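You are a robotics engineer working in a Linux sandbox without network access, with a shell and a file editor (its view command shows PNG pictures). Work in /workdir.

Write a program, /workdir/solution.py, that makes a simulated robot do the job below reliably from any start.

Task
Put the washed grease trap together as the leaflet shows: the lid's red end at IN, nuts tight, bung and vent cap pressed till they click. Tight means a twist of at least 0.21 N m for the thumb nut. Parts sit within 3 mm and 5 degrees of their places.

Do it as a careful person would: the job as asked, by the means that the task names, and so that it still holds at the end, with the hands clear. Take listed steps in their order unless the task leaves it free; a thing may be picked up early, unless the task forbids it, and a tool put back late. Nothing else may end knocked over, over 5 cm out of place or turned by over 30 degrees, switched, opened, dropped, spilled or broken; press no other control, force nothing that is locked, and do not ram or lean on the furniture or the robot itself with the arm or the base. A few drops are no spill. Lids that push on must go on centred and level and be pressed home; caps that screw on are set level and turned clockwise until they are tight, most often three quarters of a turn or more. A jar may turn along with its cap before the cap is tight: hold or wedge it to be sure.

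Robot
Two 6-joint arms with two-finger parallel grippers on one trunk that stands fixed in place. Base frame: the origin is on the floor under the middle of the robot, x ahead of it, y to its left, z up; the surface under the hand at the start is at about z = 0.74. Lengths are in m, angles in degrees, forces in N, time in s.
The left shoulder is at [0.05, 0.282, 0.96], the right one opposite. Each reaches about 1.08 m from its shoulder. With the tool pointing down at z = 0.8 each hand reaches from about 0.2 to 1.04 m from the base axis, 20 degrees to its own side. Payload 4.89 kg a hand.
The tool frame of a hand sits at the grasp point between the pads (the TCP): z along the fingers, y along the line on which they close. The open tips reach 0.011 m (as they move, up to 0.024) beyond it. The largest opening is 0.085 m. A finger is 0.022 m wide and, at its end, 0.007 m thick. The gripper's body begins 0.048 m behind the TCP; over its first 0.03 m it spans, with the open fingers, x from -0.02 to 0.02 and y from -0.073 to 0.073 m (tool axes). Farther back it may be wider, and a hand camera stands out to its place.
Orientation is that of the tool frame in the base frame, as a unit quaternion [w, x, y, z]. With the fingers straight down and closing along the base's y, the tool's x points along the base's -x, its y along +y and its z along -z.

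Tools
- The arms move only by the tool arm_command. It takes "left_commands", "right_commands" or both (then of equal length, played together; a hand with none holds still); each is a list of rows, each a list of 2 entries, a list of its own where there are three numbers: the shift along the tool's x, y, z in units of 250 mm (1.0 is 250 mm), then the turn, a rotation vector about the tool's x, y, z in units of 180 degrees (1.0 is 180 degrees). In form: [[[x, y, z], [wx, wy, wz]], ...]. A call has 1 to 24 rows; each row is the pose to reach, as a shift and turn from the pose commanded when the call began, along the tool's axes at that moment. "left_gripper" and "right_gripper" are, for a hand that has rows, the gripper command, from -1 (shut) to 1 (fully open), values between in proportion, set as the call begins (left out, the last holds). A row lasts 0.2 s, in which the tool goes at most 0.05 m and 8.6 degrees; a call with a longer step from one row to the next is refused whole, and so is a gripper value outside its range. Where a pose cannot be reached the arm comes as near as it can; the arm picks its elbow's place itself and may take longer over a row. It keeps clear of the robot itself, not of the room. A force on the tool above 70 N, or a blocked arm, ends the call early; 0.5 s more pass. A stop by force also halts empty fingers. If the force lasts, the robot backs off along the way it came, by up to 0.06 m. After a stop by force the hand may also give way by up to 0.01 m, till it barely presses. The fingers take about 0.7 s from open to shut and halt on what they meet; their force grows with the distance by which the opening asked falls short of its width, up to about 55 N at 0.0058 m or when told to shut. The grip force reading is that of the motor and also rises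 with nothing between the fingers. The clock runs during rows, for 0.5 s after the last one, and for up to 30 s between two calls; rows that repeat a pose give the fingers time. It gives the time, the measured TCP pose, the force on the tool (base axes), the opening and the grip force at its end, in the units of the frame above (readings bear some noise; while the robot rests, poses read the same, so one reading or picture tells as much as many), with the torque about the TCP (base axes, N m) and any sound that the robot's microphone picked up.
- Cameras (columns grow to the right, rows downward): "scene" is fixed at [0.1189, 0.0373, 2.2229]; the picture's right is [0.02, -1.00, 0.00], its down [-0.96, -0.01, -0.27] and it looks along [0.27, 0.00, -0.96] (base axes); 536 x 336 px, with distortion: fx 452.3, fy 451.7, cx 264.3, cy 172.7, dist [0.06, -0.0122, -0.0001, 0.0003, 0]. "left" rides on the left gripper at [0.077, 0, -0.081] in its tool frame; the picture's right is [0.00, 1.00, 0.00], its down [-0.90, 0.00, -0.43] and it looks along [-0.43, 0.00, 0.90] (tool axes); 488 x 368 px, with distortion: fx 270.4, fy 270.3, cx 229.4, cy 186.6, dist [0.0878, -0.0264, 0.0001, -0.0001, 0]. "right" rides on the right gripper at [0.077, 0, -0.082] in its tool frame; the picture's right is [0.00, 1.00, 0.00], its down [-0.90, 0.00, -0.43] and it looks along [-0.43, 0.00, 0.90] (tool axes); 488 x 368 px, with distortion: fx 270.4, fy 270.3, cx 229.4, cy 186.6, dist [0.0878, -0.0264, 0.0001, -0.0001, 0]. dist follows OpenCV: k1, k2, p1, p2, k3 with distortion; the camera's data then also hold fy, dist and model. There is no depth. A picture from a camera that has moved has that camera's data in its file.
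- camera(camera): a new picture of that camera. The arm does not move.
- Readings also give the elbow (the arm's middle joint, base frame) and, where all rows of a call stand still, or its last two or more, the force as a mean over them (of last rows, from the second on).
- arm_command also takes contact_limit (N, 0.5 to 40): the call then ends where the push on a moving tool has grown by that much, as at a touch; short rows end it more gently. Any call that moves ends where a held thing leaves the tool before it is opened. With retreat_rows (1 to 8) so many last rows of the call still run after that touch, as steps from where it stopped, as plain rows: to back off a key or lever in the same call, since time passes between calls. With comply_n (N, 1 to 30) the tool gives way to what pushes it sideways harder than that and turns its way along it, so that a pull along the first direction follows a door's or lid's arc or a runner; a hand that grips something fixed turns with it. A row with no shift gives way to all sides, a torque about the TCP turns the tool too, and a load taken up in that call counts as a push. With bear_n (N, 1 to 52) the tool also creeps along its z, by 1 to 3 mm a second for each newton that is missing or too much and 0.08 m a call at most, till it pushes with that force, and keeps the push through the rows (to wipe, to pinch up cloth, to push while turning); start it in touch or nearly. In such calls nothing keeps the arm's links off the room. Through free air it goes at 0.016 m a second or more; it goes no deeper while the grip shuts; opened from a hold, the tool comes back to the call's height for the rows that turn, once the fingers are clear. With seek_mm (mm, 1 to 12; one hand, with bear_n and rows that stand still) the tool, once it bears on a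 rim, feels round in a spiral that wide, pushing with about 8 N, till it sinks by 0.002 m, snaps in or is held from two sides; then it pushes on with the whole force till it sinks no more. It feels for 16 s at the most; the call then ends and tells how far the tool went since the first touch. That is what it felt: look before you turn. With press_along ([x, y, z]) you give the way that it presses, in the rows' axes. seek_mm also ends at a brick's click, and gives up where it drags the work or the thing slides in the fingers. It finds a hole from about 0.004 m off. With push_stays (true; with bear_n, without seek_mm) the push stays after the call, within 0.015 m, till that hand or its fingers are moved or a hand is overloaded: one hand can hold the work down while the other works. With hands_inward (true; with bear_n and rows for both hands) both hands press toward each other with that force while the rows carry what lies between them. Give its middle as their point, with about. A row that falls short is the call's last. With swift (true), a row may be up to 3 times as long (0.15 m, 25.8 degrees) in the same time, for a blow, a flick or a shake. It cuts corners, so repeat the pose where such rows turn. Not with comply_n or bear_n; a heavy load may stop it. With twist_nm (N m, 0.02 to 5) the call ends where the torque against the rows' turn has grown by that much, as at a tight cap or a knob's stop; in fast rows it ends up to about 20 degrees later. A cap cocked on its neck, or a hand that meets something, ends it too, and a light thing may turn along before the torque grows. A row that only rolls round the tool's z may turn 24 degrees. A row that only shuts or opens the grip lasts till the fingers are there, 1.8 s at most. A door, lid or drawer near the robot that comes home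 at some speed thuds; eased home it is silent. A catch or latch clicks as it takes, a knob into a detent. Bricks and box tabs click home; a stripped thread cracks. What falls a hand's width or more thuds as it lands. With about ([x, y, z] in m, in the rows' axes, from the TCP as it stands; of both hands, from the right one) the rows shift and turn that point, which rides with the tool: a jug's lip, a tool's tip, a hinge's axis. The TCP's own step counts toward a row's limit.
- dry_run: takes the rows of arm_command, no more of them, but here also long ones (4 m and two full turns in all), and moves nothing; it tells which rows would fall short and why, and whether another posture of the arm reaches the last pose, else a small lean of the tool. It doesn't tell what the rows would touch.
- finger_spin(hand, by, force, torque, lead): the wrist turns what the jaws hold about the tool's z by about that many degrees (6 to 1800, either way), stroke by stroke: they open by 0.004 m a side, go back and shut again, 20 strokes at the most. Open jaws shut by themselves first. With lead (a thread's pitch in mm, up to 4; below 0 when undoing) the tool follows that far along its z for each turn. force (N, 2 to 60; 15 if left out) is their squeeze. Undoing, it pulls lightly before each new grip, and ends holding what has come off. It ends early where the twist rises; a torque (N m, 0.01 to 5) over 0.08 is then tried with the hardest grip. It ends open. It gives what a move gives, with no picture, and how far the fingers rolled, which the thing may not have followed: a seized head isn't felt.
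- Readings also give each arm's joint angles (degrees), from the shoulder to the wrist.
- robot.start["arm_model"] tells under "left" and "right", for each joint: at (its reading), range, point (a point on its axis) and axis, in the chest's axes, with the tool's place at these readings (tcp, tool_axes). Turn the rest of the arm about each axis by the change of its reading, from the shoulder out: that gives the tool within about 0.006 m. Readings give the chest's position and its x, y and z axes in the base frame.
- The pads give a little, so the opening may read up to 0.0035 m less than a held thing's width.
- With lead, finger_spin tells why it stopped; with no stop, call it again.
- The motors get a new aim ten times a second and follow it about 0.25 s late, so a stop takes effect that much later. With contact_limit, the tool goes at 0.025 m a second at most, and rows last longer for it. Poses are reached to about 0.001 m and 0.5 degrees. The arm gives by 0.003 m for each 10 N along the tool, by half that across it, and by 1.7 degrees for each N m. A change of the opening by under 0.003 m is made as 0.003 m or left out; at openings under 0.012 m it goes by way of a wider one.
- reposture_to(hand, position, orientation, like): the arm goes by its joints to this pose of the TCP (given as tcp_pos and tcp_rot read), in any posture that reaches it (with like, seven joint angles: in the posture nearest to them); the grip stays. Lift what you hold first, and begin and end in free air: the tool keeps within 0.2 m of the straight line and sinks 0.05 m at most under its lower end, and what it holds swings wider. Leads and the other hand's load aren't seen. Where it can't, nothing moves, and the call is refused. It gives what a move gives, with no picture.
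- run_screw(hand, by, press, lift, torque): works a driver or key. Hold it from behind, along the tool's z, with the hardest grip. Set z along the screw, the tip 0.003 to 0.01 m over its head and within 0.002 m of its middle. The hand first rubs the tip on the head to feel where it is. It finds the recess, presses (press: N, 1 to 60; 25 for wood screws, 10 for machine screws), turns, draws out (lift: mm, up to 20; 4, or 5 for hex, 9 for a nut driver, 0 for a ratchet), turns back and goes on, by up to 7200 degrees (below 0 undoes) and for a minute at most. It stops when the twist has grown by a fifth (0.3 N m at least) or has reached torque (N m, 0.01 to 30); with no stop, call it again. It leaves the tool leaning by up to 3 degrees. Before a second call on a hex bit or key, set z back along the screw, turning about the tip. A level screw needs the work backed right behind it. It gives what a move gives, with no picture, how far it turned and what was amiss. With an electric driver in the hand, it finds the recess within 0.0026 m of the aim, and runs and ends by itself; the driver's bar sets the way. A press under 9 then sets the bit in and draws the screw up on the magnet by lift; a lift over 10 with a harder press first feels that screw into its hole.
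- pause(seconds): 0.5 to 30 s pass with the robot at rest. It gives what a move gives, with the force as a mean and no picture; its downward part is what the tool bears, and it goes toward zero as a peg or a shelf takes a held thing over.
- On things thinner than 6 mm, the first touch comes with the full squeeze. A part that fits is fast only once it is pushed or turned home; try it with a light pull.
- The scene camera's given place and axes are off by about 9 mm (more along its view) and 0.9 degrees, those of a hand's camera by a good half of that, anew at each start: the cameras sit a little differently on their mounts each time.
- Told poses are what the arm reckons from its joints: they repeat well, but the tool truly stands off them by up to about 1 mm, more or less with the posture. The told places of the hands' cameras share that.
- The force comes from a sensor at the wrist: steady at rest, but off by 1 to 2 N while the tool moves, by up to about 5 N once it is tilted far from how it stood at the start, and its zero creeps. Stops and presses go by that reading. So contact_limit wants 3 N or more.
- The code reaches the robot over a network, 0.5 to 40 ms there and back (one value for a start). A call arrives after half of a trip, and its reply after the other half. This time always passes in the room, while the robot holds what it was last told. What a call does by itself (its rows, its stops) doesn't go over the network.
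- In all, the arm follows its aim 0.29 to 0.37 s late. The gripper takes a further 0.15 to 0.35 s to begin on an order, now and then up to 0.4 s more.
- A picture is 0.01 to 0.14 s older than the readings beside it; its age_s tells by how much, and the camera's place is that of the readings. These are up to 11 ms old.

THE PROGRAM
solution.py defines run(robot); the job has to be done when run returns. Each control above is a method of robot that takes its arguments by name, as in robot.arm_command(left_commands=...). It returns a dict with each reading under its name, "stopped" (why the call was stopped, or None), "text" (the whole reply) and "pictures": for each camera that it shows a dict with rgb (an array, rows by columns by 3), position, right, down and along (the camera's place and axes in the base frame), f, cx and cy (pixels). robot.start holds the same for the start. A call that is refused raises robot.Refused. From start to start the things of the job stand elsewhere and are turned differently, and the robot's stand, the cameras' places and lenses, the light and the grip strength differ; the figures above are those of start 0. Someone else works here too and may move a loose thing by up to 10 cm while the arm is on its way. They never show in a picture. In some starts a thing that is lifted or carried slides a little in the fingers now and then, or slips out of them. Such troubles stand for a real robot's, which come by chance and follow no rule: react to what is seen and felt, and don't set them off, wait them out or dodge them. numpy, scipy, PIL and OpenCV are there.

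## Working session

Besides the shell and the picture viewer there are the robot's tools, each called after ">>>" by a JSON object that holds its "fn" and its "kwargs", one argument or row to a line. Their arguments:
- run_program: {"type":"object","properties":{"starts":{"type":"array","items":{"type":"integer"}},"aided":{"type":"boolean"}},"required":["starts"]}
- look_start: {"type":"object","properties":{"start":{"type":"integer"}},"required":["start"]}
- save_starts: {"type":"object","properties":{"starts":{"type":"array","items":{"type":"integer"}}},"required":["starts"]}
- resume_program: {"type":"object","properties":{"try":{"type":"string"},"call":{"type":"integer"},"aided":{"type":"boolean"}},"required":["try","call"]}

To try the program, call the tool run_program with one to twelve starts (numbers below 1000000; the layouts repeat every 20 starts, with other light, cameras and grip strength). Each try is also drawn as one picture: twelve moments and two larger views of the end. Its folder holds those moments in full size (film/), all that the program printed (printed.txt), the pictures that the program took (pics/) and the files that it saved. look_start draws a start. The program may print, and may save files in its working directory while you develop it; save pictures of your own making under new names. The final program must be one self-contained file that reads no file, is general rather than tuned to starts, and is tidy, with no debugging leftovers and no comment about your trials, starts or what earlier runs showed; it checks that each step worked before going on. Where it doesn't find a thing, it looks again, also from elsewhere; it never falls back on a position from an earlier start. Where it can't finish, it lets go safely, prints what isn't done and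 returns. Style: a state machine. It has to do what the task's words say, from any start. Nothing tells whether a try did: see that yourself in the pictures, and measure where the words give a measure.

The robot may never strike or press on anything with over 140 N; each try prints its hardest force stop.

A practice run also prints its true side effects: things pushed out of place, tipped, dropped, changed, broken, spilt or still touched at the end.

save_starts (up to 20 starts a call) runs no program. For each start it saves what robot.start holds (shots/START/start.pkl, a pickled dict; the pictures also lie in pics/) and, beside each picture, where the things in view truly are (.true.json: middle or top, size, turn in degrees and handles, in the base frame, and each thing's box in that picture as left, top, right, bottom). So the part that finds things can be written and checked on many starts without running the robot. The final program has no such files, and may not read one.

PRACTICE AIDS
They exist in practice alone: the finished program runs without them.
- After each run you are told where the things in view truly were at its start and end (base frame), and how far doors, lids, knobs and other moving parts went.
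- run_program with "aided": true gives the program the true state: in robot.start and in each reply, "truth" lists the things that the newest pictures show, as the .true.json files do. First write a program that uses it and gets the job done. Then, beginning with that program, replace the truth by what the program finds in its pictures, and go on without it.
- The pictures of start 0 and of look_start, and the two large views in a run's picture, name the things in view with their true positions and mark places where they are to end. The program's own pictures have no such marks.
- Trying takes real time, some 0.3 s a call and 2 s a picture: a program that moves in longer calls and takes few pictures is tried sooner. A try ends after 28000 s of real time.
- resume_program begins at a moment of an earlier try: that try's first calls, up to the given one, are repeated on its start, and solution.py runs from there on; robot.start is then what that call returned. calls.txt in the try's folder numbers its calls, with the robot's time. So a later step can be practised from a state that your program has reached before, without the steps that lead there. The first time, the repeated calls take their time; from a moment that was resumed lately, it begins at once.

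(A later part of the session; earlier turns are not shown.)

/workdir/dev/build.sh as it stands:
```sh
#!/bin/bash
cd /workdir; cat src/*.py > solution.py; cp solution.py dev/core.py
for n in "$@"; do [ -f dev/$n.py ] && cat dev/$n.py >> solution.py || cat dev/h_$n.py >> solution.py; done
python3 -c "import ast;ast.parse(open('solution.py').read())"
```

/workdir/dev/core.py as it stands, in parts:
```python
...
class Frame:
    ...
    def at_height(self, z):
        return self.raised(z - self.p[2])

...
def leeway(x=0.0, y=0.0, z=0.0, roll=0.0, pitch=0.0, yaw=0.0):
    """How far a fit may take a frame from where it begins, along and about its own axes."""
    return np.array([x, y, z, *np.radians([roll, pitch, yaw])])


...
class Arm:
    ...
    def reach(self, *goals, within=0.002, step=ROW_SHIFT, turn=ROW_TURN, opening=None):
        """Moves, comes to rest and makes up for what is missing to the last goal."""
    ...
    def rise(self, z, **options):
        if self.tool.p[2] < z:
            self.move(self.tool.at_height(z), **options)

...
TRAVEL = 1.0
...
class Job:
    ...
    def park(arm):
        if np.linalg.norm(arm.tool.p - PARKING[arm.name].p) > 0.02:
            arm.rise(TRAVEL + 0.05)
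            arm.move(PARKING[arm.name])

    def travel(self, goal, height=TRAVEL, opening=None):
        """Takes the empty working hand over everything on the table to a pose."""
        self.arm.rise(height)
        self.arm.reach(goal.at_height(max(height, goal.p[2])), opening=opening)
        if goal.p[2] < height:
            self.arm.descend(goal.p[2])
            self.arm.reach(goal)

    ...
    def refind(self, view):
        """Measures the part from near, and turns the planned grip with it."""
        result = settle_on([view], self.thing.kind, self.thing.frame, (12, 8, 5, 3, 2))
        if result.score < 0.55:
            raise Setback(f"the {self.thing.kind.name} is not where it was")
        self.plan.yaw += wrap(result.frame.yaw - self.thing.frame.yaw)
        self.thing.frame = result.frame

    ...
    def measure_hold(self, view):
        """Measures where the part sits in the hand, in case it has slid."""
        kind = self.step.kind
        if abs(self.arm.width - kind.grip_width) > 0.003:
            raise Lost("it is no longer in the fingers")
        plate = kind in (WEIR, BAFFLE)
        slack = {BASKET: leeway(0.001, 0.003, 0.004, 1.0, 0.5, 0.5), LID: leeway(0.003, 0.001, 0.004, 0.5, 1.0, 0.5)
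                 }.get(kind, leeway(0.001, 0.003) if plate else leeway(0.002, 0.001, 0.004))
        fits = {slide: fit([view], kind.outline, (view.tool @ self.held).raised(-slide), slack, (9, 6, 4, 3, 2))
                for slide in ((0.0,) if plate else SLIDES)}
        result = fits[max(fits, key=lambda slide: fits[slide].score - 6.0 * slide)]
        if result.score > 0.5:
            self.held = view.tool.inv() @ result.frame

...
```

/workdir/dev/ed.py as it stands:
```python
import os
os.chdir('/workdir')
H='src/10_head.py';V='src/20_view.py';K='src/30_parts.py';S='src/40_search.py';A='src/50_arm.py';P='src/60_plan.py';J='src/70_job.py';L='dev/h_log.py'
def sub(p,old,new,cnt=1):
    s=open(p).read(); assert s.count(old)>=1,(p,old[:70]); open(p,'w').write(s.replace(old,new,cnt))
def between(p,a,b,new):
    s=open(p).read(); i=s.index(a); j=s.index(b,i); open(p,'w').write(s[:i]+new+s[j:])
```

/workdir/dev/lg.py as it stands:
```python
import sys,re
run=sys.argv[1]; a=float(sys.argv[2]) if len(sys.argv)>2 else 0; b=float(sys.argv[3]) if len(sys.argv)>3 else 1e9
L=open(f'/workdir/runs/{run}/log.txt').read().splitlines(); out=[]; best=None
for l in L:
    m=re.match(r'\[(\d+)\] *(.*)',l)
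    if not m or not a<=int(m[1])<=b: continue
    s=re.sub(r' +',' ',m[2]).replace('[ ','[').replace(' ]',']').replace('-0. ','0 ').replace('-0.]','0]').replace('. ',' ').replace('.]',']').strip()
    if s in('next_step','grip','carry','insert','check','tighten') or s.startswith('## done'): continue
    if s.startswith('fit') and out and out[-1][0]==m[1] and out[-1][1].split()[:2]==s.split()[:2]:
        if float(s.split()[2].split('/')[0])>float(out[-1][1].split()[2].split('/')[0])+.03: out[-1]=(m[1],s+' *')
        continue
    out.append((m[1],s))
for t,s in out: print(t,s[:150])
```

```bash
cd /workdir && python3 dev/lg.py 013_start329 340 420 | cut -c1-170; echo; python3 dev/lg.py 013_start329 1280 1350 | cut -c1-220
```

```text
342 feel True [45.1 -7.6 158.8] F=[0.9 -0.8 1.4] T=[11.8 12.2 1]
346 press 4.0 [45.1 -7.6 158.8] F=[0.6 -0.8 4.9] T=[14.9 8.3 2]
347 approach baffle in the slot towards IN
347 plan right yaw 345 pitch 30.0 cost 31
357 fit baffle 0.51/84 d=[0.9 -3.1 0] -0.5 err [-1.4 2.2 0.8] -0.9 tilt 2
357 ## baffle in the slot towards IN: the baffle is not where it was
357 recover
358 survey
391 stock [('lid', 662, 451), ('baske', 793, -66), ('rack', 823, -245), ('bung', 510, 11), ('thumb', 465, 271), ('thumb', 516, 97), ('thumb', 519, 164), (
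391 approach baffle in the slot towards IN
391 plan right yaw 345 pitch 30.0 cost 32
399 fit baffle 0.74/84 d=[0 -1.5 0] 0.1 err [0.2 -0.8 -0.1] -0.3 tilt 2
407 fit baffle 0.45/89 d=[0.2 0.7 0] 0.3 err [0.8 -0.5 -0.4] -0.1 tilt 2
417 fit baffle 0.00/12 d=[0 0 0] 0.0 err [-1.3 -0.3 1.3] 0.2
417 fit gasket 0.97/75 d=[0.5 0.7 0] -0.4 err [-0.4 1.6 0.2] -0.1
420 feel False [-44.7 0.5 285.1] F=[0.7 -0.4 -2.1] T=[6.8 8.1 4]
420 fit baffle 0.00/12 d=[0 0 0] 0.0 err [-2.4 0.2 0.8] 0.2

1291 feel True [-109.3 94 184] F=[-0.5 -0.2 2] T=[6 -3.9 3]
1294 press 4.0 [-110.1 94 184] F=[-0.2 -0.1 5.4] T=[3 -3 3]
1296 approach thumb nut 4 tight
1296 survey
1298 ## thumb nut 4 tight: the left arm fell short of its aim
1298 recover
1298 survey
1312 stock [('rack', 826, -254), ('bung', 510, 11), ('thumb', 496, 217), ('vent ', 704, -35)]
1312 approach thumb nut 4 tight
1317 plan left yaw 345 pitch 0.0 cost 2
1328 fit nut 0.77/56 d=[0.4 -0.1 0] 0.0 err [1.2 0.6 0]
1334 fit nut 0.96/55 d=[0.2 -0.3 0] 0.0 err [0.9 0.3 0]
1341 fit nut 1.00/41 d=[0 -0.3 0.2] 0.0 err [1.2 0.6 0] tilt 1
1341 fit lid 0.79/62 d=[-0.3 0.4 0] -0.1 err [0.9 0.9 0] 0.3
1345 feel False [109.7 -95.2 203.8] F=[-0.2 -0.5 0] T=[8 -3.9 3]
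1345 fit nut 0.97/40 d=[-0.5 0 0.4] 0.0 err [1.1 1.2 -0.5] tilt 1
```

```bash
cd /workdir && grep -H "slipped\|no longer in\|not where\|not between\|did not close" runs/01[23]*/printed.txt | cut -c1-170; grep -n -i "slip\|left the tool\|thud" runs/009_start20/printed.txt runs/010_start{20,120}/printed.txt | cut -c1-260 | head; cat dev/common.py
```

```text
runs/012_start305/printed.txt:[96] standpipe on the outlet stub: it slipped out of the fingers
runs/012_start307/printed.txt:[244] standpipe on the outlet stub: it slipped out of the fingers
runs/012_start308/printed.txt:[117] standpipe on the outlet stub: it slipped out of the fingers
runs/012_start309/printed.txt:[103] standpipe on the outlet stub: it slipped out of the fingers
runs/012_start314/printed.txt:[97] standpipe on the outlet stub: it slipped out of the fingers
runs/012_start315/printed.txt:[104] standpipe on the outlet stub: it slipped out of the fingers
runs/012_start317/printed.txt:[163] standpipe on the outlet stub: it slipped out of the fingers
runs/012_start318/printed.txt:[163] standpipe on the outlet stub: it slipped out of the fingers
runs/012_start319/printed.txt:[490] thumb nut 1 tight: the thumb nut is not where it was
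runs/013_start329/printed.txt:[357] baffle in the slot towards IN: the baffle is not where it was
runs/009_start20/printed.txt:1:[11.4] STOP: [ 298.1 -149.2  266.2] w=0.0 g=46.3 F=[0.8 0.  0.6] T=[ 0. 12. -1.]  5 (right hand): the held thing left the tool; the commanded {'heard': 'thud'}
runs/010_start20/printed.txt:2:scrap basket t 109.4 g 63.9; STOP scrap basket t 111.8 stopped in row 10 (right hand): the held thing left the tool; the comm thud above grasp [ -0.4  -0.1 131. ] w 0.0
runs/010_start120/printed.txt:3:standpipe t 40.3 g 56.1; STOP standpipe t 42.3 stopped in row 9 (right hand): the held thing left the tool; the comma None above grasp [ -0.8   0.5 118. ] w 0.0276
import sys,glob,pickle
sys.path.insert(0,'/workdir/dev')
from core import *
def datasets(only=None):
    for f in sorted(glob.glob('/workdir/runs/00[45]_*/data.pkl')):
        s=int(f.split('start')[1].split('/')[0])
        if only and s not in only: continue
        yield s,pickle.load(open(f,'rb'))
def meas(e):
    w,x,y,z=e['rot']; return Frame(e['tcp'],Rotation.from_quat([x,y,z,w]).as_matrix())
def told_mount(D,h):
    ms=[meas(e).inv()@View.told_place(e['pic']) for e in D['data'] if e['hand']==h]
    return Frame(np.mean([m.p for m in ms],0),Rotation.from_matrix([m.R for m in ms]).mean().as_matrix()),ms
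def views(D,mounts,tag,hand=None):
    out=[]
    for e in D['data']:
        if (e['tag']==tag or e['tag'].startswith(tag+'#')) and hand in(None,e['hand']):
            tm=D.setdefault('tm'+e['hand'],None) or told_mount(D,e['hand'])[0]; D['tm'+e['hand']]=tm
            v=View(e['pic'],mounts[e['hand']],View.told_place(e['pic'])@tm.inv(),e['width']); v.e=e; out.append(v)
    return out
def true(D,name,k=0):
    t=D['truth'][name][k]; return Frame.upright(t['centre'][:2]+[TABLE],t['yaw'])
def draw(v,items,sc=2,crop=None,showmask=True):
    im=cv2.resize(np.clip(255*v.light**0.38,0,255).astype(np.uint8),None,fx=sc,fy=sc,interpolation=cv2.INTER_CUBIC)
    if showmask:
        c,_=cv2.findContours(cv2.resize(v.free,None,fx=sc,fy=sc,interpolation=0),cv2.RETR_LIST,1); cv2.drawContours(im,c,-1,(255,0,255),1)
    allp=[]
    for shape,frame in items:
        m=match(v,shape,frame,2); uv=v.project(frame(m.points)); ok=(abs(m.misses(frame))<1)&(m.weights>0.3); allp.append(uv)
        for p,o in zip(uv,ok): cv2.circle(im,tuple(np.round(((p+.5)*sc-.5)*16).astype(int)),14,(0,255,0) if o else (255,0,0),-1,cv2.LINE_AA,4)
    if crop:
        P=np.vstack(allp); c=((P.min(0)+P.max(0))/2*sc) if len(P) else np.array(im.shape[1::-1])/2
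        im=cv2.getRectSubPix(im,crop,tuple(map(float,np.round(c))))
    return im[::-1,::-1].copy()
def sheet(ims,cols,out='/workdir/dev/a.png'):
    ims=list(ims)
    while len(ims)%cols: ims.append(ims[0]*0)
    cv2.imwrite(out,np.vstack([np.hstack(ims[k:k+cols]) for k in range(0,len(ims),cols)])[...,::-1])
np.set_printoptions(precision=2,suppress=True,linewidth=170)
def load(run):
    out=[]
    for d in pickle.load(open(f'/workdir/runs/{run}/views.pkl','rb')):
        v=View.__new__(View); v.__dict__.update(d)
        old=d['light'].ndim==3
        v.light=((d['light'] if old else cv2.imdecode(d['light'],1)).astype(np.float32)/255)**GAMMA
        if not old: v.free=cv2.imdecode(d['free'],0)
        v.told=Frame(*d['told']); v.tool=Frame(*d['tool']); out.append(v)
    return out
def fits_of(v): return [(globals()[n],Frame(p,R)) for n,p,R in getattr(v,'fits',[])]
def unmask(v,margin=3):
    v.free=np.zeros(v.light.shape[:2],np.uint8); v.free[3:-3,3:-3]=1
    for piece in finger_hulls(v.width): v.hide(v.tool(piece),margin)
    return v
```

```bash
cd /workdir/dev && cat > /tmp/e3.py <<'E'
from ed import *
sub(J,'else leeway(0.002, 0.001, 0.004))','else leeway(0.001, 0.001, 0.004))')
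sub(J,'LID: leeway(0.003, 0.001, 0.004, 0.5, 1.0, 0.5)','LID: leeway(0.002, 0.001, 0.004, 0.5, 1.0, 0.5)')
sub(J,'''        self.arm.rise(height)
        self.arm.reach(goal.at_height(max(height''','''        self.arm.rise(TRAVEL)
        self.arm.reach(goal.at_height(max(height''')
sub(J,'arm.rise(TRAVEL + 0.05)','arm.rise(TRAVEL)')
sub(J,'if result.score < 0.55:','if result.score < (0.42 if self.setbacks else 0.55):')
E
PYTHONPATH=. python3 /tmp/e3.py && cd .. && dev/build.sh log
```

```text
(no output)
```

>>> {"fn": "run_program", "kwargs": {
  "starts": [20,120,140,240,307,322,323,324,330,334,335,337],
  "aided": true
}}

```text
start 20: the program ran to its end; ended at 1673 s after 678 calls; force stops 0; side effects: none; picture: runs/014_start20/film.png
truly, at the start (base frame, m): grease trap tank middle [0.61, 0.131, 0.819], turned -80.0 degrees; baffle plate middle [0.695, -0.255, 0.811], turned -80.0 degrees; weir plate middle [0.688, -0.214, 0.811], turned -80.0 degrees; baffle plate middle [0.702, -0.294, 0.811], turned -80.0 degrees; scrap basket middle [0.656, -0.122, 0.787], turned -83.0 degrees; standpipe middle [0.515, -0.189, 0.772], turned 74.0 degrees; pipe hood middle [0.41, -0.14, 0.764], turned -2.0 degrees; grease trap lid middle [0.559, 0.474, 0.764], turned 165.0 degrees; thumb nut middle [0.446, 0.275, 0.748], turned -107.0 degrees; thumb nut middle [0.441, 0.214, 0.748], turned 73.0 degrees; thumb nut middle [0.371, 0.23, 0.748], turned 106.0 degrees; thumb nut middle [0.409, 0.096, 0.748], turned 72.0 degrees; inspection bung middle [0.424, -0.009, 0.75], turned 79.0 degrees; vent cap middle [0.407, -0.076, 0.752], turned -14.0 degrees; baffle holder middle [0.695, -0.253, 0.758], turned -80.0 degrees; filter cup middle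 [0.635, -0.42, 0.755], turned -90.0 degrees
truly, at the end (base frame, m): grease trap tank middle [0.611, 0.131, 0.819], turned -80.0 degrees; grease trap lid middle [0.612, 0.13, 0.905], turned -80.0 degrees; thumb nut middle [0.537, 0.007, 0.893], turned -123.0 degrees; thumb nut middle [0.685, 0.255, 0.893], turned 46.0 degrees; thumb nut middle [0.722, 0.038, 0.893], turned 73.0 degrees; thumb nut middle [0.5, 0.223, 0.893], turned 81.0 degrees; inspection bung middle [0.595, 0.229, 0.889], turned 74.0 degrees; vent cap middle [0.629, 0.032, 0.898], turned -5.0 degrees
[269] baffle in the slot towards OUT: it slipped out of the fingers
[1673] the grease trap is put together

start 120: the program ran to its end; ended at 278 s after 182 calls; force stops 0; side effects: trap hood on the floor; picture: runs/014_start120/film.png
truly, at the start (base frame, m): grease trap tank middle [0.61, 0.13, 0.819], turned -80.0 degrees; baffle plate middle [0.695, -0.255, 0.811], turned -81.0 degrees; weir plate middle [0.688, -0.214, 0.811], turned -81.0 degrees; baffle plate middle [0.702, -0.295, 0.811], turned -81.0 degrees; scrap basket middle [0.656, -0.122, 0.787], turned -83.0 degrees; standpipe middle [0.515, -0.189, 0.772], turned 74.0 degrees; pipe hood middle [0.41, -0.141, 0.764], turned -2.0 degrees; grease trap lid middle [0.559, 0.474, 0.764], turned 165.0 degrees; thumb nut middle [0.447, 0.275, 0.748], turned -107.0 degrees; thumb nut middle [0.441, 0.213, 0.748], turned 73.0 degrees; thumb nut middle [0.371, 0.229, 0.748], turned 106.0 degrees; thumb nut middle [0.409, 0.096, 0.748], turned 72.0 degrees; inspection bung middle [0.424, -0.009, 0.75], turned 79.0 degrees; vent cap middle [0.407, -0.076, 0.752], turned -14.0 degrees; baffle holder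 middle [0.695, -0.253, 0.758], turned -81.0 degrees; bearing ring middle [0.525, -0.38, 0.744], turned -90.0 degrees
truly, at the end (base frame, m): grease trap tank middle [0.61, 0.13, 0.819], turned -80.0 degrees; baffle plate middle [0.695, -0.255, 0.811], turned -81.0 degrees; weir plate middle [0.688, -0.214, 0.811], turned -81.0 degrees; baffle plate middle [0.702, -0.295, 0.811], turned -81.0 degrees; scrap basket middle [0.656, -0.122, 0.787], turned -83.0 degrees; standpipe middle [0.626, 0.037, 0.806], turned 159.0 degrees; grease trap lid middle [0.559, 0.474, 0.764], turned 165.0 degrees; thumb nut middle [0.447, 0.275, 0.748], turned -107.0 degrees; thumb nut middle [0.441, 0.213, 0.748], turned 73.0 degrees; thumb nut middle [0.371, 0.229, 0.748], turned 106.0 degrees; thumb nut middle [0.409, 0.096, 0.748], turned 72.0 degrees; inspection bung middle [0.424, -0.009, 0.75], turned 79.0 degrees; vent cap middle [0.407, -0.076, 0.752], turned -14.0 degrees
[140] hood on the standpipe: the hood is not between the fingers
[189] hood on the standpipe: it slipped out of the fingers
[219] hood on the standpipe: the hood is not in sight
[247] hood on the standpipe: the hood is not in sight
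[274] hood on the standpipe: the hood is not in sight

start 140: the program ran to its end; ended at 1687 s after 708 calls; force stops 0; side effects: none; picture: runs/014_start140/film.png
truly, at the start (base frame, m): grease trap tank middle [0.61, 0.13, 0.819], turned -80.0 degrees; baffle plate middle [0.695, -0.255, 0.811], turned -81.0 degrees; weir plate middle [0.688, -0.214, 0.811], turned -81.0 degrees; baffle plate middle [0.702, -0.295, 0.811], turned -81.0 degrees; scrap basket middle [0.656, -0.122, 0.787], turned -83.0 degrees; standpipe middle [0.515, -0.189, 0.772], turned 74.0 degrees; pipe hood middle [0.41, -0.141, 0.764], turned -2.0 degrees; grease trap lid middle [0.559, 0.474, 0.764], turned 165.0 degrees; thumb nut middle [0.447, 0.275, 0.748], turned -107.0 degrees; thumb nut middle [0.441, 0.213, 0.748], turned 73.0 degrees; thumb nut middle [0.371, 0.229, 0.748], turned 106.0 degrees; thumb nut middle [0.409, 0.096, 0.748], turned 72.0 degrees; inspection bung middle [0.424, -0.009, 0.75], turned 79.0 degrees; vent cap middle [0.407, -0.076, 0.752], turned -14.0 degrees; bearing ring middle [0.525, -0.38, 0.744], turned -90.0 degrees; knurled nut middle [0.445, -0.38, 0.749], turned 90.0 degrees
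truly, at the end (base frame, m): grease trap tank middle [0.609, 0.13, 0.819], turned -80.0 degrees; grease trap lid middle [0.609, 0.131, 0.905], turned -80.0 degrees; thumb nut middle [0.684, 0.254, 0.893], turned -58.0 degrees; thumb nut middle [0.498, 0.223, 0.893], turned 40.0 degrees; thumb nut middle [0.535, 0.006, 0.893], turned 51.0 degrees; thumb nut middle [0.72, 0.037, 0.893], turned 67.0 degrees; inspection bung middle [0.592, 0.229, 0.889], turned -177.0 degrees; vent cap middle [0.626, 0.032, 0.898], turned -7.0 degrees
[308] baffle in the slot towards IN: it slipped out of the fingers
[1558] bung clicked in: it slipped out of the fingers
[1687] the grease trap is put together

start 240: the program ran to its end; ended at 1575 s after 614 calls; force stops 0; side effects: none; picture: runs/014_start240/film.png
truly, at the start (base frame, m): grease trap tank middle [0.61, 0.13, 0.819], turned -80.0 degrees; baffle plate middle [0.695, -0.255, 0.811], turned -81.0 degrees; weir plate middle [0.688, -0.214, 0.811], turned -81.0 degrees; baffle plate middle [0.702, -0.295, 0.811], turned -81.0 degrees; scrap basket middle [0.656, -0.122, 0.787], turned -83.0 degrees; standpipe middle [0.515, -0.189, 0.772], turned 74.0 degrees; pipe hood middle [0.41, -0.141, 0.764], turned -2.0 degrees; grease trap lid middle [0.559, 0.474, 0.764], turned 165.0 degrees; thumb nut middle [0.447, 0.275, 0.748], turned -107.0 degrees; thumb nut middle [0.441, 0.213, 0.748], turned 73.0 degrees; thumb nut middle [0.371, 0.229, 0.748], turned 106.0 degrees; thumb nut middle [0.409, 0.096, 0.748], turned 72.0 degrees; inspection bung middle [0.424, -0.009, 0.75], turned 79.0 degrees; vent cap middle [0.407, -0.076, 0.752], turned -14.0 degrees; baffle holder middle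 [0.695, -0.253, 0.758], turned -81.0 degrees; bearing ring middle [0.525, -0.38, 0.744], turned -90.0 degrees
truly, at the end (base frame, m): grease trap tank middle [0.61, 0.13, 0.819], turned -80.0 degrees; grease trap lid middle [0.61, 0.129, 0.905], turned -80.0 degrees; thumb nut middle [0.536, 0.006, 0.893], turned -118.0 degrees; thumb nut middle [0.684, 0.254, 0.893], turned 46.0 degrees; thumb nut middle [0.721, 0.037, 0.893], turned 75.0 degrees; thumb nut middle [0.499, 0.222, 0.893], turned 83.0 degrees; inspection bung middle [0.593, 0.228, 0.889], turned 74.0 degrees; vent cap middle [0.627, 0.03, 0.898], turned -5.0 degrees
[1575] the grease trap is put together

start 307: the program ran to its end; ended at 251 s after 164 calls; force stops 5, the hardest at 94 N; side effects: none; picture: runs/014_start307/film.png
truly, at the start (base frame, m): grease trap tank middle [0.596, 0.164, 0.819], turned 5.0 degrees; baffle plate middle [0.589, -0.213, 0.811], turned -80.0 degrees; weir plate middle [0.582, -0.172, 0.811], turned -80.0 degrees; baffle plate middle [0.596, -0.252, 0.811], turned -80.0 degrees; scrap basket middle [0.664, -0.049, 0.787], turned -100.0 degrees; standpipe middle [0.45, -0.009, 0.772], turned -47.0 degrees; pipe hood middle [0.376, -0.202, 0.764], turned -171.0 degrees; grease trap lid middle [0.517, 0.509, 0.764], turned -172.0 degrees; thumb nut middle [0.464, 0.334, 0.748], turned 109.0 degrees; thumb nut middle [0.374, 0.276, 0.748], turned -27.0 degrees; thumb nut middle [0.342, 0.211, 0.748], turned -78.0 degrees; thumb nut middle [0.323, 0.15, 0.748], turned 141.0 degrees; inspection bung middle [0.349, 0.057, 0.75], turned 94.0 degrees; vent cap middle [0.329, -0.094, 0.752], turned -41.0 degrees; baffle holder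 middle [0.589, -0.211, 0.758], turned -80.0 degrees; bearing ring middle [0.475, -0.33, 0.744], turned -90.0 degrees
truly, at the end (base frame, m): grease trap tank middle [0.596, 0.164, 0.819], turned 5.0 degrees; baffle plate middle [0.589, -0.213, 0.811], turned -80.0 degrees; weir plate middle [0.582, -0.172, 0.811], turned -80.0 degrees; baffle plate middle [0.596, -0.252, 0.811], turned -80.0 degrees; scrap basket middle [0.664, -0.049, 0.787], turned -100.0 degrees; standpipe middle [0.691, 0.173, 0.806], turned -71.0 degrees; pipe hood middle [0.376, -0.202, 0.764], turned -171.0 degrees; grease trap lid middle [0.517, 0.509, 0.764], turned -172.0 degrees; thumb nut middle [0.464, 0.334, 0.748], turned 109.0 degrees; thumb nut middle [0.374, 0.276, 0.748], turned -27.0 degrees; thumb nut middle [0.342, 0.211, 0.748], turned -78.0 degrees; thumb nut middle [0.323, 0.15, 0.748], turned 141.0 degrees; inspection bung middle [0.349, 0.057, 0.75], turned 94.0 degrees; vent cap middle [0.329, -0.094, 0.752], turned -41.0 degrees; spacer sleeve middle [0.395, -0.4, 0.753], turned -90.0 degrees
[116] standpipe on the outlet stub: stopped in row 2 (right hand): the force on the tool passed its limit at 91 N (the readings are from after the stop); the commanded pose is now the measured one
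[148] standpipe on the outlet stub: stopped in row 2 (right hand): the force on the tool passed its limit at 94 N (the readings are from after the stop); the commanded pose is now the measured one
[180] standpipe on the outlet stub: stopped in row 2 (right hand): the force on the tool passed its limit at 94 N (the readings are from after the stop); the commanded pose is now the measured one
[213] standpipe on the outlet stub: stopped in row 2 (right hand): the force on the tool passed its limit at 94 N (the readings are from after the stop); the commanded pose is now the measured one
[245] standpipe on the outlet stub: stopped in row 2 (right hand): the force on the tool passed its limit at 91 N (the readings are from after the stop); the commanded pose is now the measured one

start 322: the program ran to its end; ended at 234 s after 163 calls; force stops 0; side effects: none; picture: runs/014_start322/film.png
truly, at the start (base frame, m): grease trap tank middle [0.463, 0.074, 0.819], turned -93.0 degrees; baffle plate middle [0.498, -0.325, 0.811], turned -82.0 degrees; weir plate middle [0.492, -0.284, 0.811], turned -82.0 degrees; baffle plate middle [0.503, -0.365, 0.811], turned -82.0 degrees; scrap basket middle [0.513, -0.173, 0.787], turned -87.0 degrees; standpipe middle [0.285, -0.168, 0.772], turned 175.0 degrees; pipe hood middle [0.293, -0.31, 0.764], turned 164.0 degrees; grease trap lid middle [0.489, 0.388, 0.764], turned 175.0 degrees; thumb nut middle [0.279, 0.168, 0.748], turned 76.0 degrees; thumb nut middle [0.22, 0.208, 0.748], turned 100.0 degrees; thumb nut middle [0.286, 0.106, 0.748], turned 158.0 degrees; thumb nut middle [0.253, 0.029, 0.748], turned 0.0 degrees; inspection bung middle [0.266, -0.03, 0.75], turned 16.0 degrees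; vent cap middle [0.229, -0.147, 0.752], turned 173.0 degrees; baffle holder middle [0.497, -0.323, 0.758], turned -82.0 degrees; grease trap leaflet middle [0.761, -0.006, 0.873], turned -84.0 degrees
truly, at the end (base frame, m): grease trap tank middle [0.463, 0.074, 0.819], turned -93.0 degrees; baffle plate middle [0.498, -0.325, 0.811], turned -82.0 degrees; weir plate middle [0.492, -0.284, 0.811], turned -82.0 degrees; baffle plate middle [0.503, -0.365, 0.811], turned -82.0 degrees; scrap basket middle [0.513, -0.173, 0.787], turned -87.0 degrees; standpipe middle [0.458, -0.021, 0.806], turned -128.0 degrees; pipe hood middle [0.293, -0.31, 0.764], turned 164.0 degrees; grease trap lid middle [0.489, 0.388, 0.764], turned 175.0 degrees; thumb nut middle [0.279, 0.168, 0.748], turned 76.0 degrees; thumb nut middle [0.22, 0.208, 0.748], turned 100.0 degrees; thumb nut middle [0.286, 0.106, 0.748], turned 158.0 degrees; thumb nut middle [0.253, 0.029, 0.748], turned 0.0 degrees; inspection bung middle [0.266, -0.03, 0.75], turned 16.0 degrees; vent cap middle [0.229, -0.147, 0.752], turned 173.0 degrees; spacer sleeve middle [0.295, -0.5, 0.753], turned -90.0 degrees
[128] hood on the standpipe: neither hand can take it there
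[154] hood on the standpipe: neither hand can take it there
[181] hood on the standpipe: neither hand can take it there
[208] hood on the standpipe: neither hand can take it there
[234] hood on the standpipe: neither hand can take it there

start 323: the program ran to its end; ended at 1562 s after 619 calls; force stops 0; side effects: none; picture: runs/014_start323/film.png
truly, at the start (base frame, m): grease trap tank middle [0.544, 0.196, 0.819], turned -89.0 degrees; baffle plate middle [0.6, -0.21, 0.811], turned -117.0 degrees; weir plate middle [0.619, -0.172, 0.811], turned -117.0 degrees; baffle plate middle [0.582, -0.246, 0.811], turned -117.0 degrees; scrap basket middle [0.573, -0.048, 0.787], turned -88.0 degrees; standpipe middle [0.371, -0.011, 0.772], turned -77.0 degrees; pipe hood middle [0.441, -0.116, 0.764], turned -47.0 degrees; grease trap lid middle [0.512, 0.517, 0.764], turned -5.0 degrees; thumb nut middle [0.359, 0.328, 0.748], turned 101.0 degrees; thumb nut middle [0.393, 0.271, 0.748], turned 173.0 degrees; thumb nut middle [0.339, 0.241, 0.748], turned 101.0 degrees; thumb nut middle [0.387, 0.15, 0.748], turned 103.0 degrees; inspection bung middle [0.357, 0.065, 0.75], turned -4.0 degrees; vent cap middle [0.317, -0.108, 0.752], turned 80.0 degrees; baffle holder middle [0.601, -0.208, 0.758], turned -117.0 degrees; bearing ring middle [0.475, -0.33, 0.744], turned -90.0 degrees
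truly, at the end (base frame, m): grease trap tank middle [0.544, 0.196, 0.819], turned -89.0 degrees; grease trap lid middle [0.545, 0.195, 0.905], turned -89.0 degrees; thumb nut middle [0.448, 0.304, 0.893], turned 87.0 degrees; thumb nut middle [0.452, 0.084, 0.893], turned 125.0 degrees; thumb nut middle [0.64, 0.088, 0.893], turned 74.0 degrees; thumb nut middle [0.636, 0.308, 0.893], turned 106.0 degrees; inspection bung middle [0.543, 0.295, 0.889], turned -33.0 degrees; vent cap middle [0.547, 0.095, 0.898], turned 81.0 degrees
[1562] the grease trap is put together

start 324: the program ran to its end; ended at 1268 s after 534 calls; force stops 0; side effects: none; picture: runs/014_start324/film.png
truly, at the start (base frame, m): grease trap tank middle [0.505, 0.245, 0.819], turned -93.0 degrees; baffle plate middle [0.614, -0.163, 0.811], turned -123.0 degrees; weir plate middle [0.637, -0.127, 0.811], turned -123.0 degrees; baffle plate middle [0.593, -0.196, 0.811], turned -123.0 degrees; scrap basket middle [0.6, 0.0, 0.787], turned -77.0 degrees; standpipe middle [0.312, -0.066, 0.772], turned -138.0 degrees; pipe hood middle [0.428, -0.008, 0.764], turned 166.0 degrees; grease trap lid middle [0.439, 0.573, 0.764], turned 4.0 degrees; thumb nut middle [0.316, 0.382, 0.748], turned 101.0 degrees; thumb nut middle [0.324, 0.327, 0.748], turned -115.0 degrees; thumb nut middle [0.305, 0.266, 0.748], turned 88.0 degrees; thumb nut middle [0.337, 0.176, 0.748], turned 179.0 degrees; inspection bung middle [0.322, 0.102, 0.75], turned 152.0 degrees; vent cap middle [0.296, -0.005, 0.752], turned 28.0 degrees; grease trap leaflet middle [0.806, 0.321, 0.873], turned -99.0 degrees; baffle holder middle [0.615, -0.161, 0.758], turned -123.0 degrees
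truly, at the end (base frame, m): grease trap tank middle [0.505, 0.245, 0.819], turned -93.0 degrees; scrap basket middle [0.511, 0.345, 0.827], turned -93.0 degrees; grease trap lid middle [0.506, 0.245, 0.905], turned -94.0 degrees; thumb nut middle [0.316, 0.382, 0.748], turned 101.0 degrees; thumb nut middle [0.418, 0.36, 0.893], turned -179.0 degrees; thumb nut middle [0.593, 0.13, 0.893], turned 36.0 degrees; thumb nut middle [0.605, 0.35, 0.893], turned 169.0 degrees; inspection bung middle [0.322, 0.102, 0.75], turned 152.0 degrees; vent cap middle [0.296, -0.005, 0.752], turned 28.0 degrees
[1207] thumb nut 4 tight: neither hand can take it there
[1224] thumb nut 4 tight: neither hand can take it there
[1239] thumb nut 4 tight: neither hand can take it there
[1254] thumb nut 4 tight: neither hand can take it there
[1268] thumb nut 4 tight: neither hand can take it there

start 330: the program ran to its end; ended at 1699 s after 716 calls; force stops 0; side effects: none; picture: runs/014_start330/film.png
truly, at the start (base frame, m): grease trap tank middle [0.677, 0.131, 0.819], turned -88.0 degrees; baffle plate middle [0.79, -0.248, 0.811], turned -97.0 degrees; weir plate middle [0.794, -0.207, 0.811], turned -97.0 degrees; baffle plate middle [0.785, -0.288, 0.811], turned -97.0 degrees; scrap basket middle [0.611, -0.133, 0.787], turned -64.0 degrees; standpipe middle [0.54, -0.289, 0.772], turned 38.0 degrees; pipe hood middle [0.459, -0.111, 0.764], turned 108.0 degrees; grease trap lid middle [0.674, 0.451, 0.764], turned -5.0 degrees; thumb nut middle [0.429, 0.332, 0.748], turned -21.0 degrees; thumb nut middle [0.531, 0.256, 0.748], turned 34.0 degrees; thumb nut middle [0.471, 0.276, 0.748], turned 60.0 degrees; thumb nut middle [0.444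, 0.2, 0.748], turned -59.0 degrees; inspection bung middle [0.514, 0.179, 0.75], turned -168.0 degrees; vent cap middle [0.47, -0.011, 0.752], turned -128.0 degrees; knurled nut middle [0.495, -0.38, 0.749], turned 90.0 degrees; bearing ring middle [0.575, -0.38, 0.744], turned -90.0 degrees
truly, at the end (base frame, m): grease trap tank middle [0.676, 0.131, 0.819], turned -88.0 degrees; grease trap lid middle [0.678, 0.132, 0.905], turned -88.0 degrees; thumb nut middle [0.578, 0.237, 0.893], turned -33.0 degrees; thumb nut middle [0.587, 0.017, 0.893], turned -11.0 degrees; thumb nut middle [0.775, 0.025, 0.893], turned 27.0 degrees; thumb nut middle [0.766, 0.245, 0.893], turned -62.0 degrees; inspection bung middle [0.674, 0.232, 0.889], turned 165.0 degrees; vent cap middle [0.682, 0.032, 0.898], turned -142.0 degrees
[1699] the grease trap is put together

start 334: the program ran to its end; ended at 1248 s after 528 calls; force stops 0; side effects: none; picture: runs/014_start334/film.png
truly, at the start (base frame, m): grease trap tank middle [0.496, 0.183, 0.819], turned -91.0 degrees; baffle plate middle [0.547, -0.231, 0.811], turned -67.0 degrees; weir plate middle [0.531, -0.192, 0.811], turned -67.0 degrees; baffle plate middle [0.563, -0.268, 0.811], turned -67.0 degrees; scrap basket middle [0.548, -0.072, 0.787], turned -107.0 degrees; standpipe middle [0.414, -0.063, 0.772], turned -61.0 degrees; pipe hood middle [0.355, -0.151, 0.764], turned -169.0 degrees; grease trap lid middle [0.501, 0.517, 0.764], turned 6.0 degrees; thumb nut middle [0.349, 0.356, 0.748], turned -78.0 degrees; thumb nut middle [0.354, 0.296, 0.748], turned 74.0 degrees; thumb nut middle [0.341, 0.207, 0.748], turned -163.0 degrees; thumb nut middle [0.28, 0.164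, 0.748], turned 102.0 degrees; inspection bung middle [0.33, 0.079, 0.75], turned 99.0 degrees; vent cap middle [0.296, -0.062, 0.752], turned 133.0 degrees; baffle holder middle [0.546, -0.229, 0.758], turned -67.0 degrees; grease trap leaflet middle [0.765, 0.133, 0.873], turned -87.0 degrees
truly, at the end (base frame, m): grease trap tank middle [0.495, 0.184, 0.819], turned -91.0 degrees; scrap basket middle [0.496, 0.285, 0.827], turned -91.0 degrees; grease trap lid middle [0.494, 0.186, 0.905], turned -91.0 degrees; thumb nut middle [0.403, 0.296, 0.893], turned -112.0 degrees; thumb nut middle [0.354, 0.296, 0.748], turned 74.0 degrees; thumb nut middle [0.591, 0.293, 0.893], turned 176.0 degrees; thumb nut middle [0.587, 0.073, 0.893], turned 100.0 degrees; inspection bung middle [0.33, 0.079, 0.75], turned 99.0 degrees; vent cap middle [0.296, -0.062, 0.752], turned 133.0 degrees
[1182] thumb nut 4 tight: neither hand can take it there
[1200] thumb nut 4 tight: neither hand can take it there
[1215] thumb nut 4 tight: neither hand can take it there
[1232] thumb nut 4 tight: neither hand can take it there
[1248] thumb nut 4 tight: neither hand can take it there

start 335: the program ran to its end; ended at 1386 s after 562 calls; force stops 0; side effects: trap nut0 on the floor; picture: runs/014_start335/film.png
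truly, at the start (base frame, m): grease trap tank middle [0.632, 0.298, 0.819], turned 55.0 degrees; baffle plate middle [0.685, -0.148, 0.811], turned -82.0 degrees; weir plate middle [0.68, -0.107, 0.811], turned -82.0 degrees; baffle plate middle [0.691, -0.188, 0.811], turned -82.0 degrees; scrap basket middle [0.581, 0.011, 0.787], turned 110.0 degrees; standpipe middle [0.403, -0.065, 0.772], turned -134.0 degrees; pipe hood middle [0.526, -0.157, 0.764], turned -7.0 degrees; grease trap lid middle [0.573, 0.621, 0.764], turned -2.0 degrees; thumb nut middle [0.406, 0.418, 0.748], turned -119.0 degrees; thumb nut middle [0.406, 0.331, 0.748], turned -45.0 degrees; thumb nut middle [0.395, 0.266, 0.748], turned 3.0 degrees; thumb nut middle [0.386, 0.207, 0.748], turned 57.0 degrees; inspection bung middle [0.405, 0.137, 0.75], turned 87.0 degrees; vent cap middle [0.379, 0.078, 0.752], turned -30.0 degrees; baffle holder middle [0.685, -0.146, 0.758], turned -82.0 degrees; bearing ring middle [0.525, -0.28, 0.744], turned -90.0 degrees
truly, at the end (base frame, m): grease trap tank middle [0.632, 0.298, 0.819], turned 56.0 degrees; scrap basket middle [0.575, 0.216, 0.827], turned 56.0 degrees; grease trap lid middle [0.632, 0.298, 0.905], turned 56.0 degrees; thumb nut middle [0.616, 0.442, 0.893], turned -54.0 degrees; thumb nut middle [0.647, 0.155, 0.893], turned -53.0 degrees; thumb nut middle [0.492, 0.261, 0.893], turned 60.0 degrees; inspection bung middle [0.405, 0.137, 0.75], turned 87.0 degrees; vent cap middle [0.379, 0.078, 0.752], turned -30.0 degrees
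[482] lid with its red end at IN: the lid is not where it was
[1331] thumb nut 4 tight: it slipped out of the fingers
[1345] thumb nut 4 tight: the thumb nut is not in sight
[1358] thumb nut 4 tight: the thumb nut is not in sight
[1370] thumb nut 4 tight: the thumb nut is not in sight
[1383] thumb nut 4 tight: the thumb nut is not in sight

start 337: the program ran to its end; ended at 1551 s after 596 calls; force stops 0; side effects: none; picture: runs/014_start337/film.png
truly, at the start (base frame, m): grease trap tank middle [0.659, 0.246, 0.819], turned -94.0 degrees; baffle plate middle [0.752, -0.15, 0.811], turned -69.0 degrees; weir plate middle [0.737, -0.11, 0.811], turned -69.0 degrees; baffle plate middle [0.766, -0.187, 0.811], turned -69.0 degrees; scrap basket middle [0.582, -0.017, 0.787], turned -91.0 degrees; standpipe middle [0.448, -0.043, 0.772], turned -119.0 degrees; pipe hood middle [0.483, -0.179, 0.764], turned 94.0 degrees; grease trap lid middle [0.64, 0.589, 0.764], turned -1.0 degrees; thumb nut middle [0.486, 0.38, 0.748], turned 53.0 degrees; thumb nut middle [0.501, 0.317, 0.748], turned 78.0 degrees; thumb nut middle [0.439, 0.26, 0.748], turned 61.0 degrees; thumb nut middle [0.509, 0.225, 0.748], turned 104.0 degrees; inspection bung middle [0.481, 0.149, 0.75], turned -63.0 degrees; vent cap middle [0.487, 0.056, 0.752], turned 146.0 degrees; knurled nut middle [0.495, -0.28, 0.749], turned 90.0 degrees; bearing ring middle [0.575, -0.28, 0.744], turned -90.0 degrees
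truly, at the end (base frame, m): grease trap tank middle [0.659, 0.247, 0.819], turned -94.0 degrees; grease trap lid middle [0.659, 0.247, 0.905], turned -94.0 degrees; thumb nut middle [0.745, 0.131, 0.893], turned 1.0 degrees; thumb nut middle [0.76, 0.35, 0.893], turned 81.0 degrees; thumb nut middle [0.572, 0.363, 0.893], turned 72.0 degrees; thumb nut middle [0.558, 0.143, 0.893], turned 77.0 degrees; inspection bung middle [0.666, 0.347, 0.889], turned -7.0 degrees; vent cap middle [0.652, 0.147, 0.898], turned 112.0 degrees
[1551] the grease trap is put together
```

```bash
cd /workdir; python3 dev/lg.py 014_start120 120 222 | cut -c1-200; echo; python3 dev/lg.py 014_start307 55 150 | cut -c1-150; echo; python3 dev/lg.py 014_start335 1305 1346 | cut -c1-170
```

```text
120 press 50.0 [94.8 1.2 121.7] F=[7 -9 51.3] T=[-57.4 -15.8 -1]
122 STOP stopped in row 3 (right hand): the held thing left the tool; the commanded pose is now the measured one
123 approach hood on the standpipe
123 plan right yaw 45 pitch 0.0 cost 7
135 fit hood 0.76/65 d=[0.2 -0.3 0] 0.0 err [1.1 0.6 0]
140 fit hood 0.00/64 d=[0 0 0] 0.0 err [-44.1 50.1 -0.3]
140 ## hood on the standpipe: the hood is not between the fingers
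140 recover
143 survey
169 stock [('lid', 559, 473), ('baske', 655, -123), ('rack', 695, -257), ('bung', 423, -10), ('hood', 411, -209), ('thumb', 446, 274), ('thumb', 409, 95),
169 approach hood on the standpipe
169 plan right yaw 15 pitch 0.0 cost 5
181 fit hood 0.90/64 d=[1 0.5 0] 0.0 err [0.5 0 0]
185 fit hood 0.70/64 d=[0.2 -0.1 0] 0.0 err [0.3 -0.2 0]
189 STOP stopped in row 8 (right hand): the held thing left the tool; the commanded pose is now the measured one
189 ## hood on the standpipe: it slipped out of the fingers
189 recover
191 HEARD thud, thud, thud
191 survey
219 stock [('lid', 560, 474), ('baske', 653, -124), ('rack', 695, -257), ('bung', 423, -11), ('thumb', 441, 212), ('thumb', 446, 274), ('thumb', 409, 95),
219 ## hood on the standpipe: the hood is not in sight
219 recover
219 survey

60 fit pipe 0.98/116 d=[-0.1 -0.4 0] 0.0 err [0 -0.3 0]
65 fit pipe 0.64/116 d=[0.6 0.2 0] 0.0 err [-0.6 -0.4 0.1]
74 fit pipe 0.66/70 d=[0.4 -0.9 0.7] 0.0 err [0.1 -0.9 -0.2]
74 fit gasket 0.88/63 d=[0.1 -0.2 0] 0.0 err [0.2 -0.9 0] 0.1
81 feel False [95 1.4 132.7] F=[-0.3 0.9 -0.2] T=[-12.4 -3.9 -1]
81 fit pipe 0.85/70 d=[0.2 0 -0.2] 0.0 err [-0.4 -1.1 0.3]
90 feel False [95.3 1.7 108.9] F=[-0.1 1 2.7] T=[-9.4 -4.2 -4]
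91 feel True [95.3 1.8 108.8] F=[-0.2 0.9 1] T=[-12.8 -7.9 -3]
98 feel True [101.3 1.5 139] F=[-0.6 0.6 0.5] T=[-9.7 -7.2 -3]
116 STOP stopped in row 2 (right hand): the force on the tool passed its limit at 91 N (the readings are from after the stop); the commanded pose is n
116 ## standpipe on the outlet stub: stopped in row 2 (right hand): the force on the tool passed its limit at 91 N (the readings are from after the st
116 recover
117 inspect
124 fit gasket 0.94/240 d=[0 0.2 0] 0.0 err [0.1 -0.7 0] 0.1
136 feel True [101.7 1.1 122.8] F=[-0.7 0.2 1.8] T=[-1.9 -9.9 -1]
148 STOP stopped in row 2 (right hand): the force on the tool passed its limit at 94 N (the readings are from after the stop); the commanded pose is n
148 ## standpipe on the outlet stub: stopped in row 2 (right hand): the force on the tool passed its limit at 94 N (the readings are from after the st
148 recover
150 inspect

1305 feel True [-110.2 94.4 184.6] F=[-0.3 0.6 1.5] T=[-10.5 -5.9 2]
1308 press 4.0 [-110.2 94.4 184.6] F=[-0.5 1.6 5.8] T=[-6.6 -0.9 3]
1309 approach thumb nut 4 tight
1309 plan left yaw 30 pitch 0.0 cost 4
1322 fit nut 0.71/56 d=[0.9 0.1 0] 0.0 err [-0.2 0.5 0]
1326 fit nut 0.96/56 d=[-0.4 0 0] 0.0 err [0.1 0.7 0]
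1331 STOP stopped in row 13 (left hand): the held thing left the tool; the commanded pose is now the measured one thud
1331 ## thumb nut 4 tight: it slipped out of the fingers
1331 recover
1332 HEARD thud, thud, thud, thud
1332 survey
1345 stock [('rack', 682, -146), ('bung', 406, 136), ('vent ', 379, 78)]
1345 ## thumb nut 4 tight: the thumb nut is not in sight
1345 recover
1345 survey
```

```bash
cd /workdir && python3 dev/lg.py 014_start20 250 345 | cut -c1-170; echo; python3 dev/lg.py 014_start140 295 375 | cut -c1-170; python3 dev/lg.py 014_start140 1540 1600 | cut -c1-170; echo; python3 dev/lg.py 014_start322 110 130 | cut -c1-330;  python3 dev/lg.py 014_start324 1195 1208 | cut -c1-330; python3 dev/lg.py 014_start334 1172 1183 | cut -c1-330
```

```text
250 press 4.0 [-0.5 0.2 157] F=[-0.1 0.1 4.8] T=[-8.4 -1.6 2]
251 approach baffle in the slot towards OUT
251 plan right yaw 370 pitch 0.0 cost 8
260 fit baffle 0.94/94 d=[0.1 0.7 0] 0.0 err [-0.6 -1.9 0] -0.4 tilt 2
266 fit baffle 0.80/64 d=[-0.1 0 0] -0.0 err [-0.6 -2 0] -0.4 tilt 2
269 STOP stopped in row 5 (right hand): the held thing left the tool; the commanded pose is now the measured one
269 ## baffle in the slot towards OUT: it slipped out of the fingers
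269 recover
270 survey
298 stock [('lid', 561, 475), ('baske', 657, -122), ('rack', 691, -242), ('bung', 424, -9), ('thumb', 447, 276), ('thumb', 410, 96), ('thumb', 442, 214), 
298 approach baffle in the slot towards OUT
298 plan right yaw 370 pitch 0.0 cost 5
305 fit baffle 0.90/94 d=[0.1 0.5 0] 0.1 err [0.1 0.1 0] -0.3
310 fit baffle 0.83/64 d=[0 -0.1 0] -0.0 err [0 0.1 0] -0.3
318 fit baffle 0.80/30 d=[-0.1 0.1 0] 0.0 err [-0.4 -0.6 0.2] 0.3
318 fit gasket 0.88/142 d=[0.6 -0.1 0] 0.1 err [-1.3 -1.3 0] -0.3
321 feel False [44.7 0.1 284.4] F=[0.4 0.3 -1.5] T=[-5.2 5 1]
321 fit baffle 0.67/30 d=[-0.6 0 0] 0.0 err [-0.7 -1.1 0] 0.4
328 feel False [44.1 0.1 256.6] F=[0.5 0 -0.9] T=[0.2 7.1 3]
330 feel False [43.8 0 229.2] F=[0 -0.3 -1.4] T=[-5.1 -0.1 2]
336 feel True [44.2 0.1 126] F=[0.6 -0.3 -1.5] T=[3.3 7.5 2]
343 feel True [45.3 -0.4 156.8] F=[-0.1 0.3 0.9] T=[-3.6 -3.4 2]

300 fit baffle 0.92/94 d=[0.2 0.3 0] 0.1 err [1.3 -1.1 0] 0.6
305 fit baffle 0.86/68 d=[-0.4 0 0] -0.2 err [1.3 -1.5 0] 0.4
308 STOP stopped in row 6 (right hand): the held thing left the tool; the commanded pose is now the measured one
308 ## baffle in the slot towards IN: it slipped out of the fingers
308 recover
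309 survey
336 stock [('lid', 559, 474), ('baske', 655, -124), ('rack', 688, -260), ('bung', 423, -10), ('thumb', 447, 274), ('thumb', 409, 94), ('thumb', 441, 212),
336 approach baffle in the slot towards IN
336 plan right yaw 369 pitch 0.0 cost 5
343 fit baffle 0.92/94 d=[-0.2 0.6 0] 0.3 err [1.8 -0.7 0] -0.3
348 fit baffle 0.70/68 d=[-0.3 -0.1 0] -0.4 err [1.7 -1 0] -0.7
356 fit baffle 0.82/30 d=[-1.4 1.2 0] 0.0 err [2.8 -2 -0.1] 0.4 tilt 1
356 fit gasket 0.98/129 d=[-0.4 -0.3 0] 0.1 err [0.5 -0.6 0] 0.5
359 feel False [-45.8 1.3 284.8] F=[0 0.1 -1.8] T=[-2.5 -2.6 1]
359 fit baffle 0.71/32 d=[0 0.3 0] 0.0 err [2.8 -2 0.2] 0.4 tilt 1
365 feel True [-45.7 1.5 264.6] F=[0 0.1 -1.2] T=[-4.6 -3.3 0]
367 press 3.0 [-45.9 1.4 264.2] F=[0.2 -1 2.3] T=[13 -1.2 -1]
1548 fit bung 0.88/40 d=[-0.4 0 0] 0.0 err [1.8 -0.5 -0.5]
1552 fit bung 0.68/40 d=[-0.3 0.1 0] 0.0 err [2 -0.3 -0.5]
1558 STOP stopped in row 15 (right hand): the held thing left the tool; the commanded pose is now the measured one thud
1558 ## bung clicked in: it slipped out of the fingers
1558 recover
1558 survey
1571 stock [('rack', 688, -251), ('bung', 466, 138), ('vent ', 406, -78)]
1571 approach bung clicked in
1571 plan left yaw 15 pitch 20.0 cost 32
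1585 fit bung 0.75/40 d=[-0.5 0.2 0] 0.0 err [1.3 -1 -1]
1590 fit bung 0.62/39 d=[-0.6 0.5 0] 0.0 err [1.7 -0.4 -1.2]
1599 fit bung 0.81/31 d=[0.8 -1 -0.3] 0.0 err [-0.2 -1.3 0.1]
1599 fit lid 0.74/122 d=[0.2 0.2 0] 0.1 err [-0.6 -1.3 0.2] -0.3

112 feel True [94.7 1 121.5] F=[-0.1 0.3 1.3] T=[-3.2 2.8 3]
121 press 50.0 [95.1 1.2 121.1] F=[8.1 -5.5 50.5] T=[-25.3 -14.4 1]
122 STOP stopped in row 3 (right hand): the held thing left the tool; the commanded pose is now the measured one
123 approach hood on the standpipe
128 dry run refuses left left hand would fall short: row 7, 8, 9, 10 (row 7: the arm would meet the other arm; short by 0.069 m and 0.0 degrees; another p
128 ## hood on the standpipe: neither hand can take it there
128 recover
128 survey
1200 feel True [-110.5 93.9 184.9] F=[0 -0.2 1.2] T=[3.4 -5.8 -2]
1202 press 4.0 [-110.5 93.9 184.9] F=[-0.3 -1.1 5.1] T=[0.3 -4 -4]
1203 approach thumb nut 4 tight
1207 dry run refuses right right hand would fall short: row 7, 8, 9, 10 (row 7: the arm would meet the other arm; short by 0.063 m and 0.0 degrees; another
1207 ## thumb nut 4 tight: neither hand can take it there
1207 recover
1207 survey
1172 feel True [-109.9 94.3 184.7] F=[0.6 -0.2 0.6] T=[-0.1 5 2]
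1176 press 4.0 [-109.9 94.2 184.7] F=[0.3 -0.8 4.6] T=[1.8 8 3]
1177 approach thumb nut 4 tight
1182 dry run refuses right right hand would fall short: row 5, 6, 7, 8, 9, 10 (row 5: the arm would meet the other arm; short by 0.178 m and 6.0 degrees; a
1182 ## thumb nut 4 tight: neither hand can take it there
1182 recover
1182 survey
```

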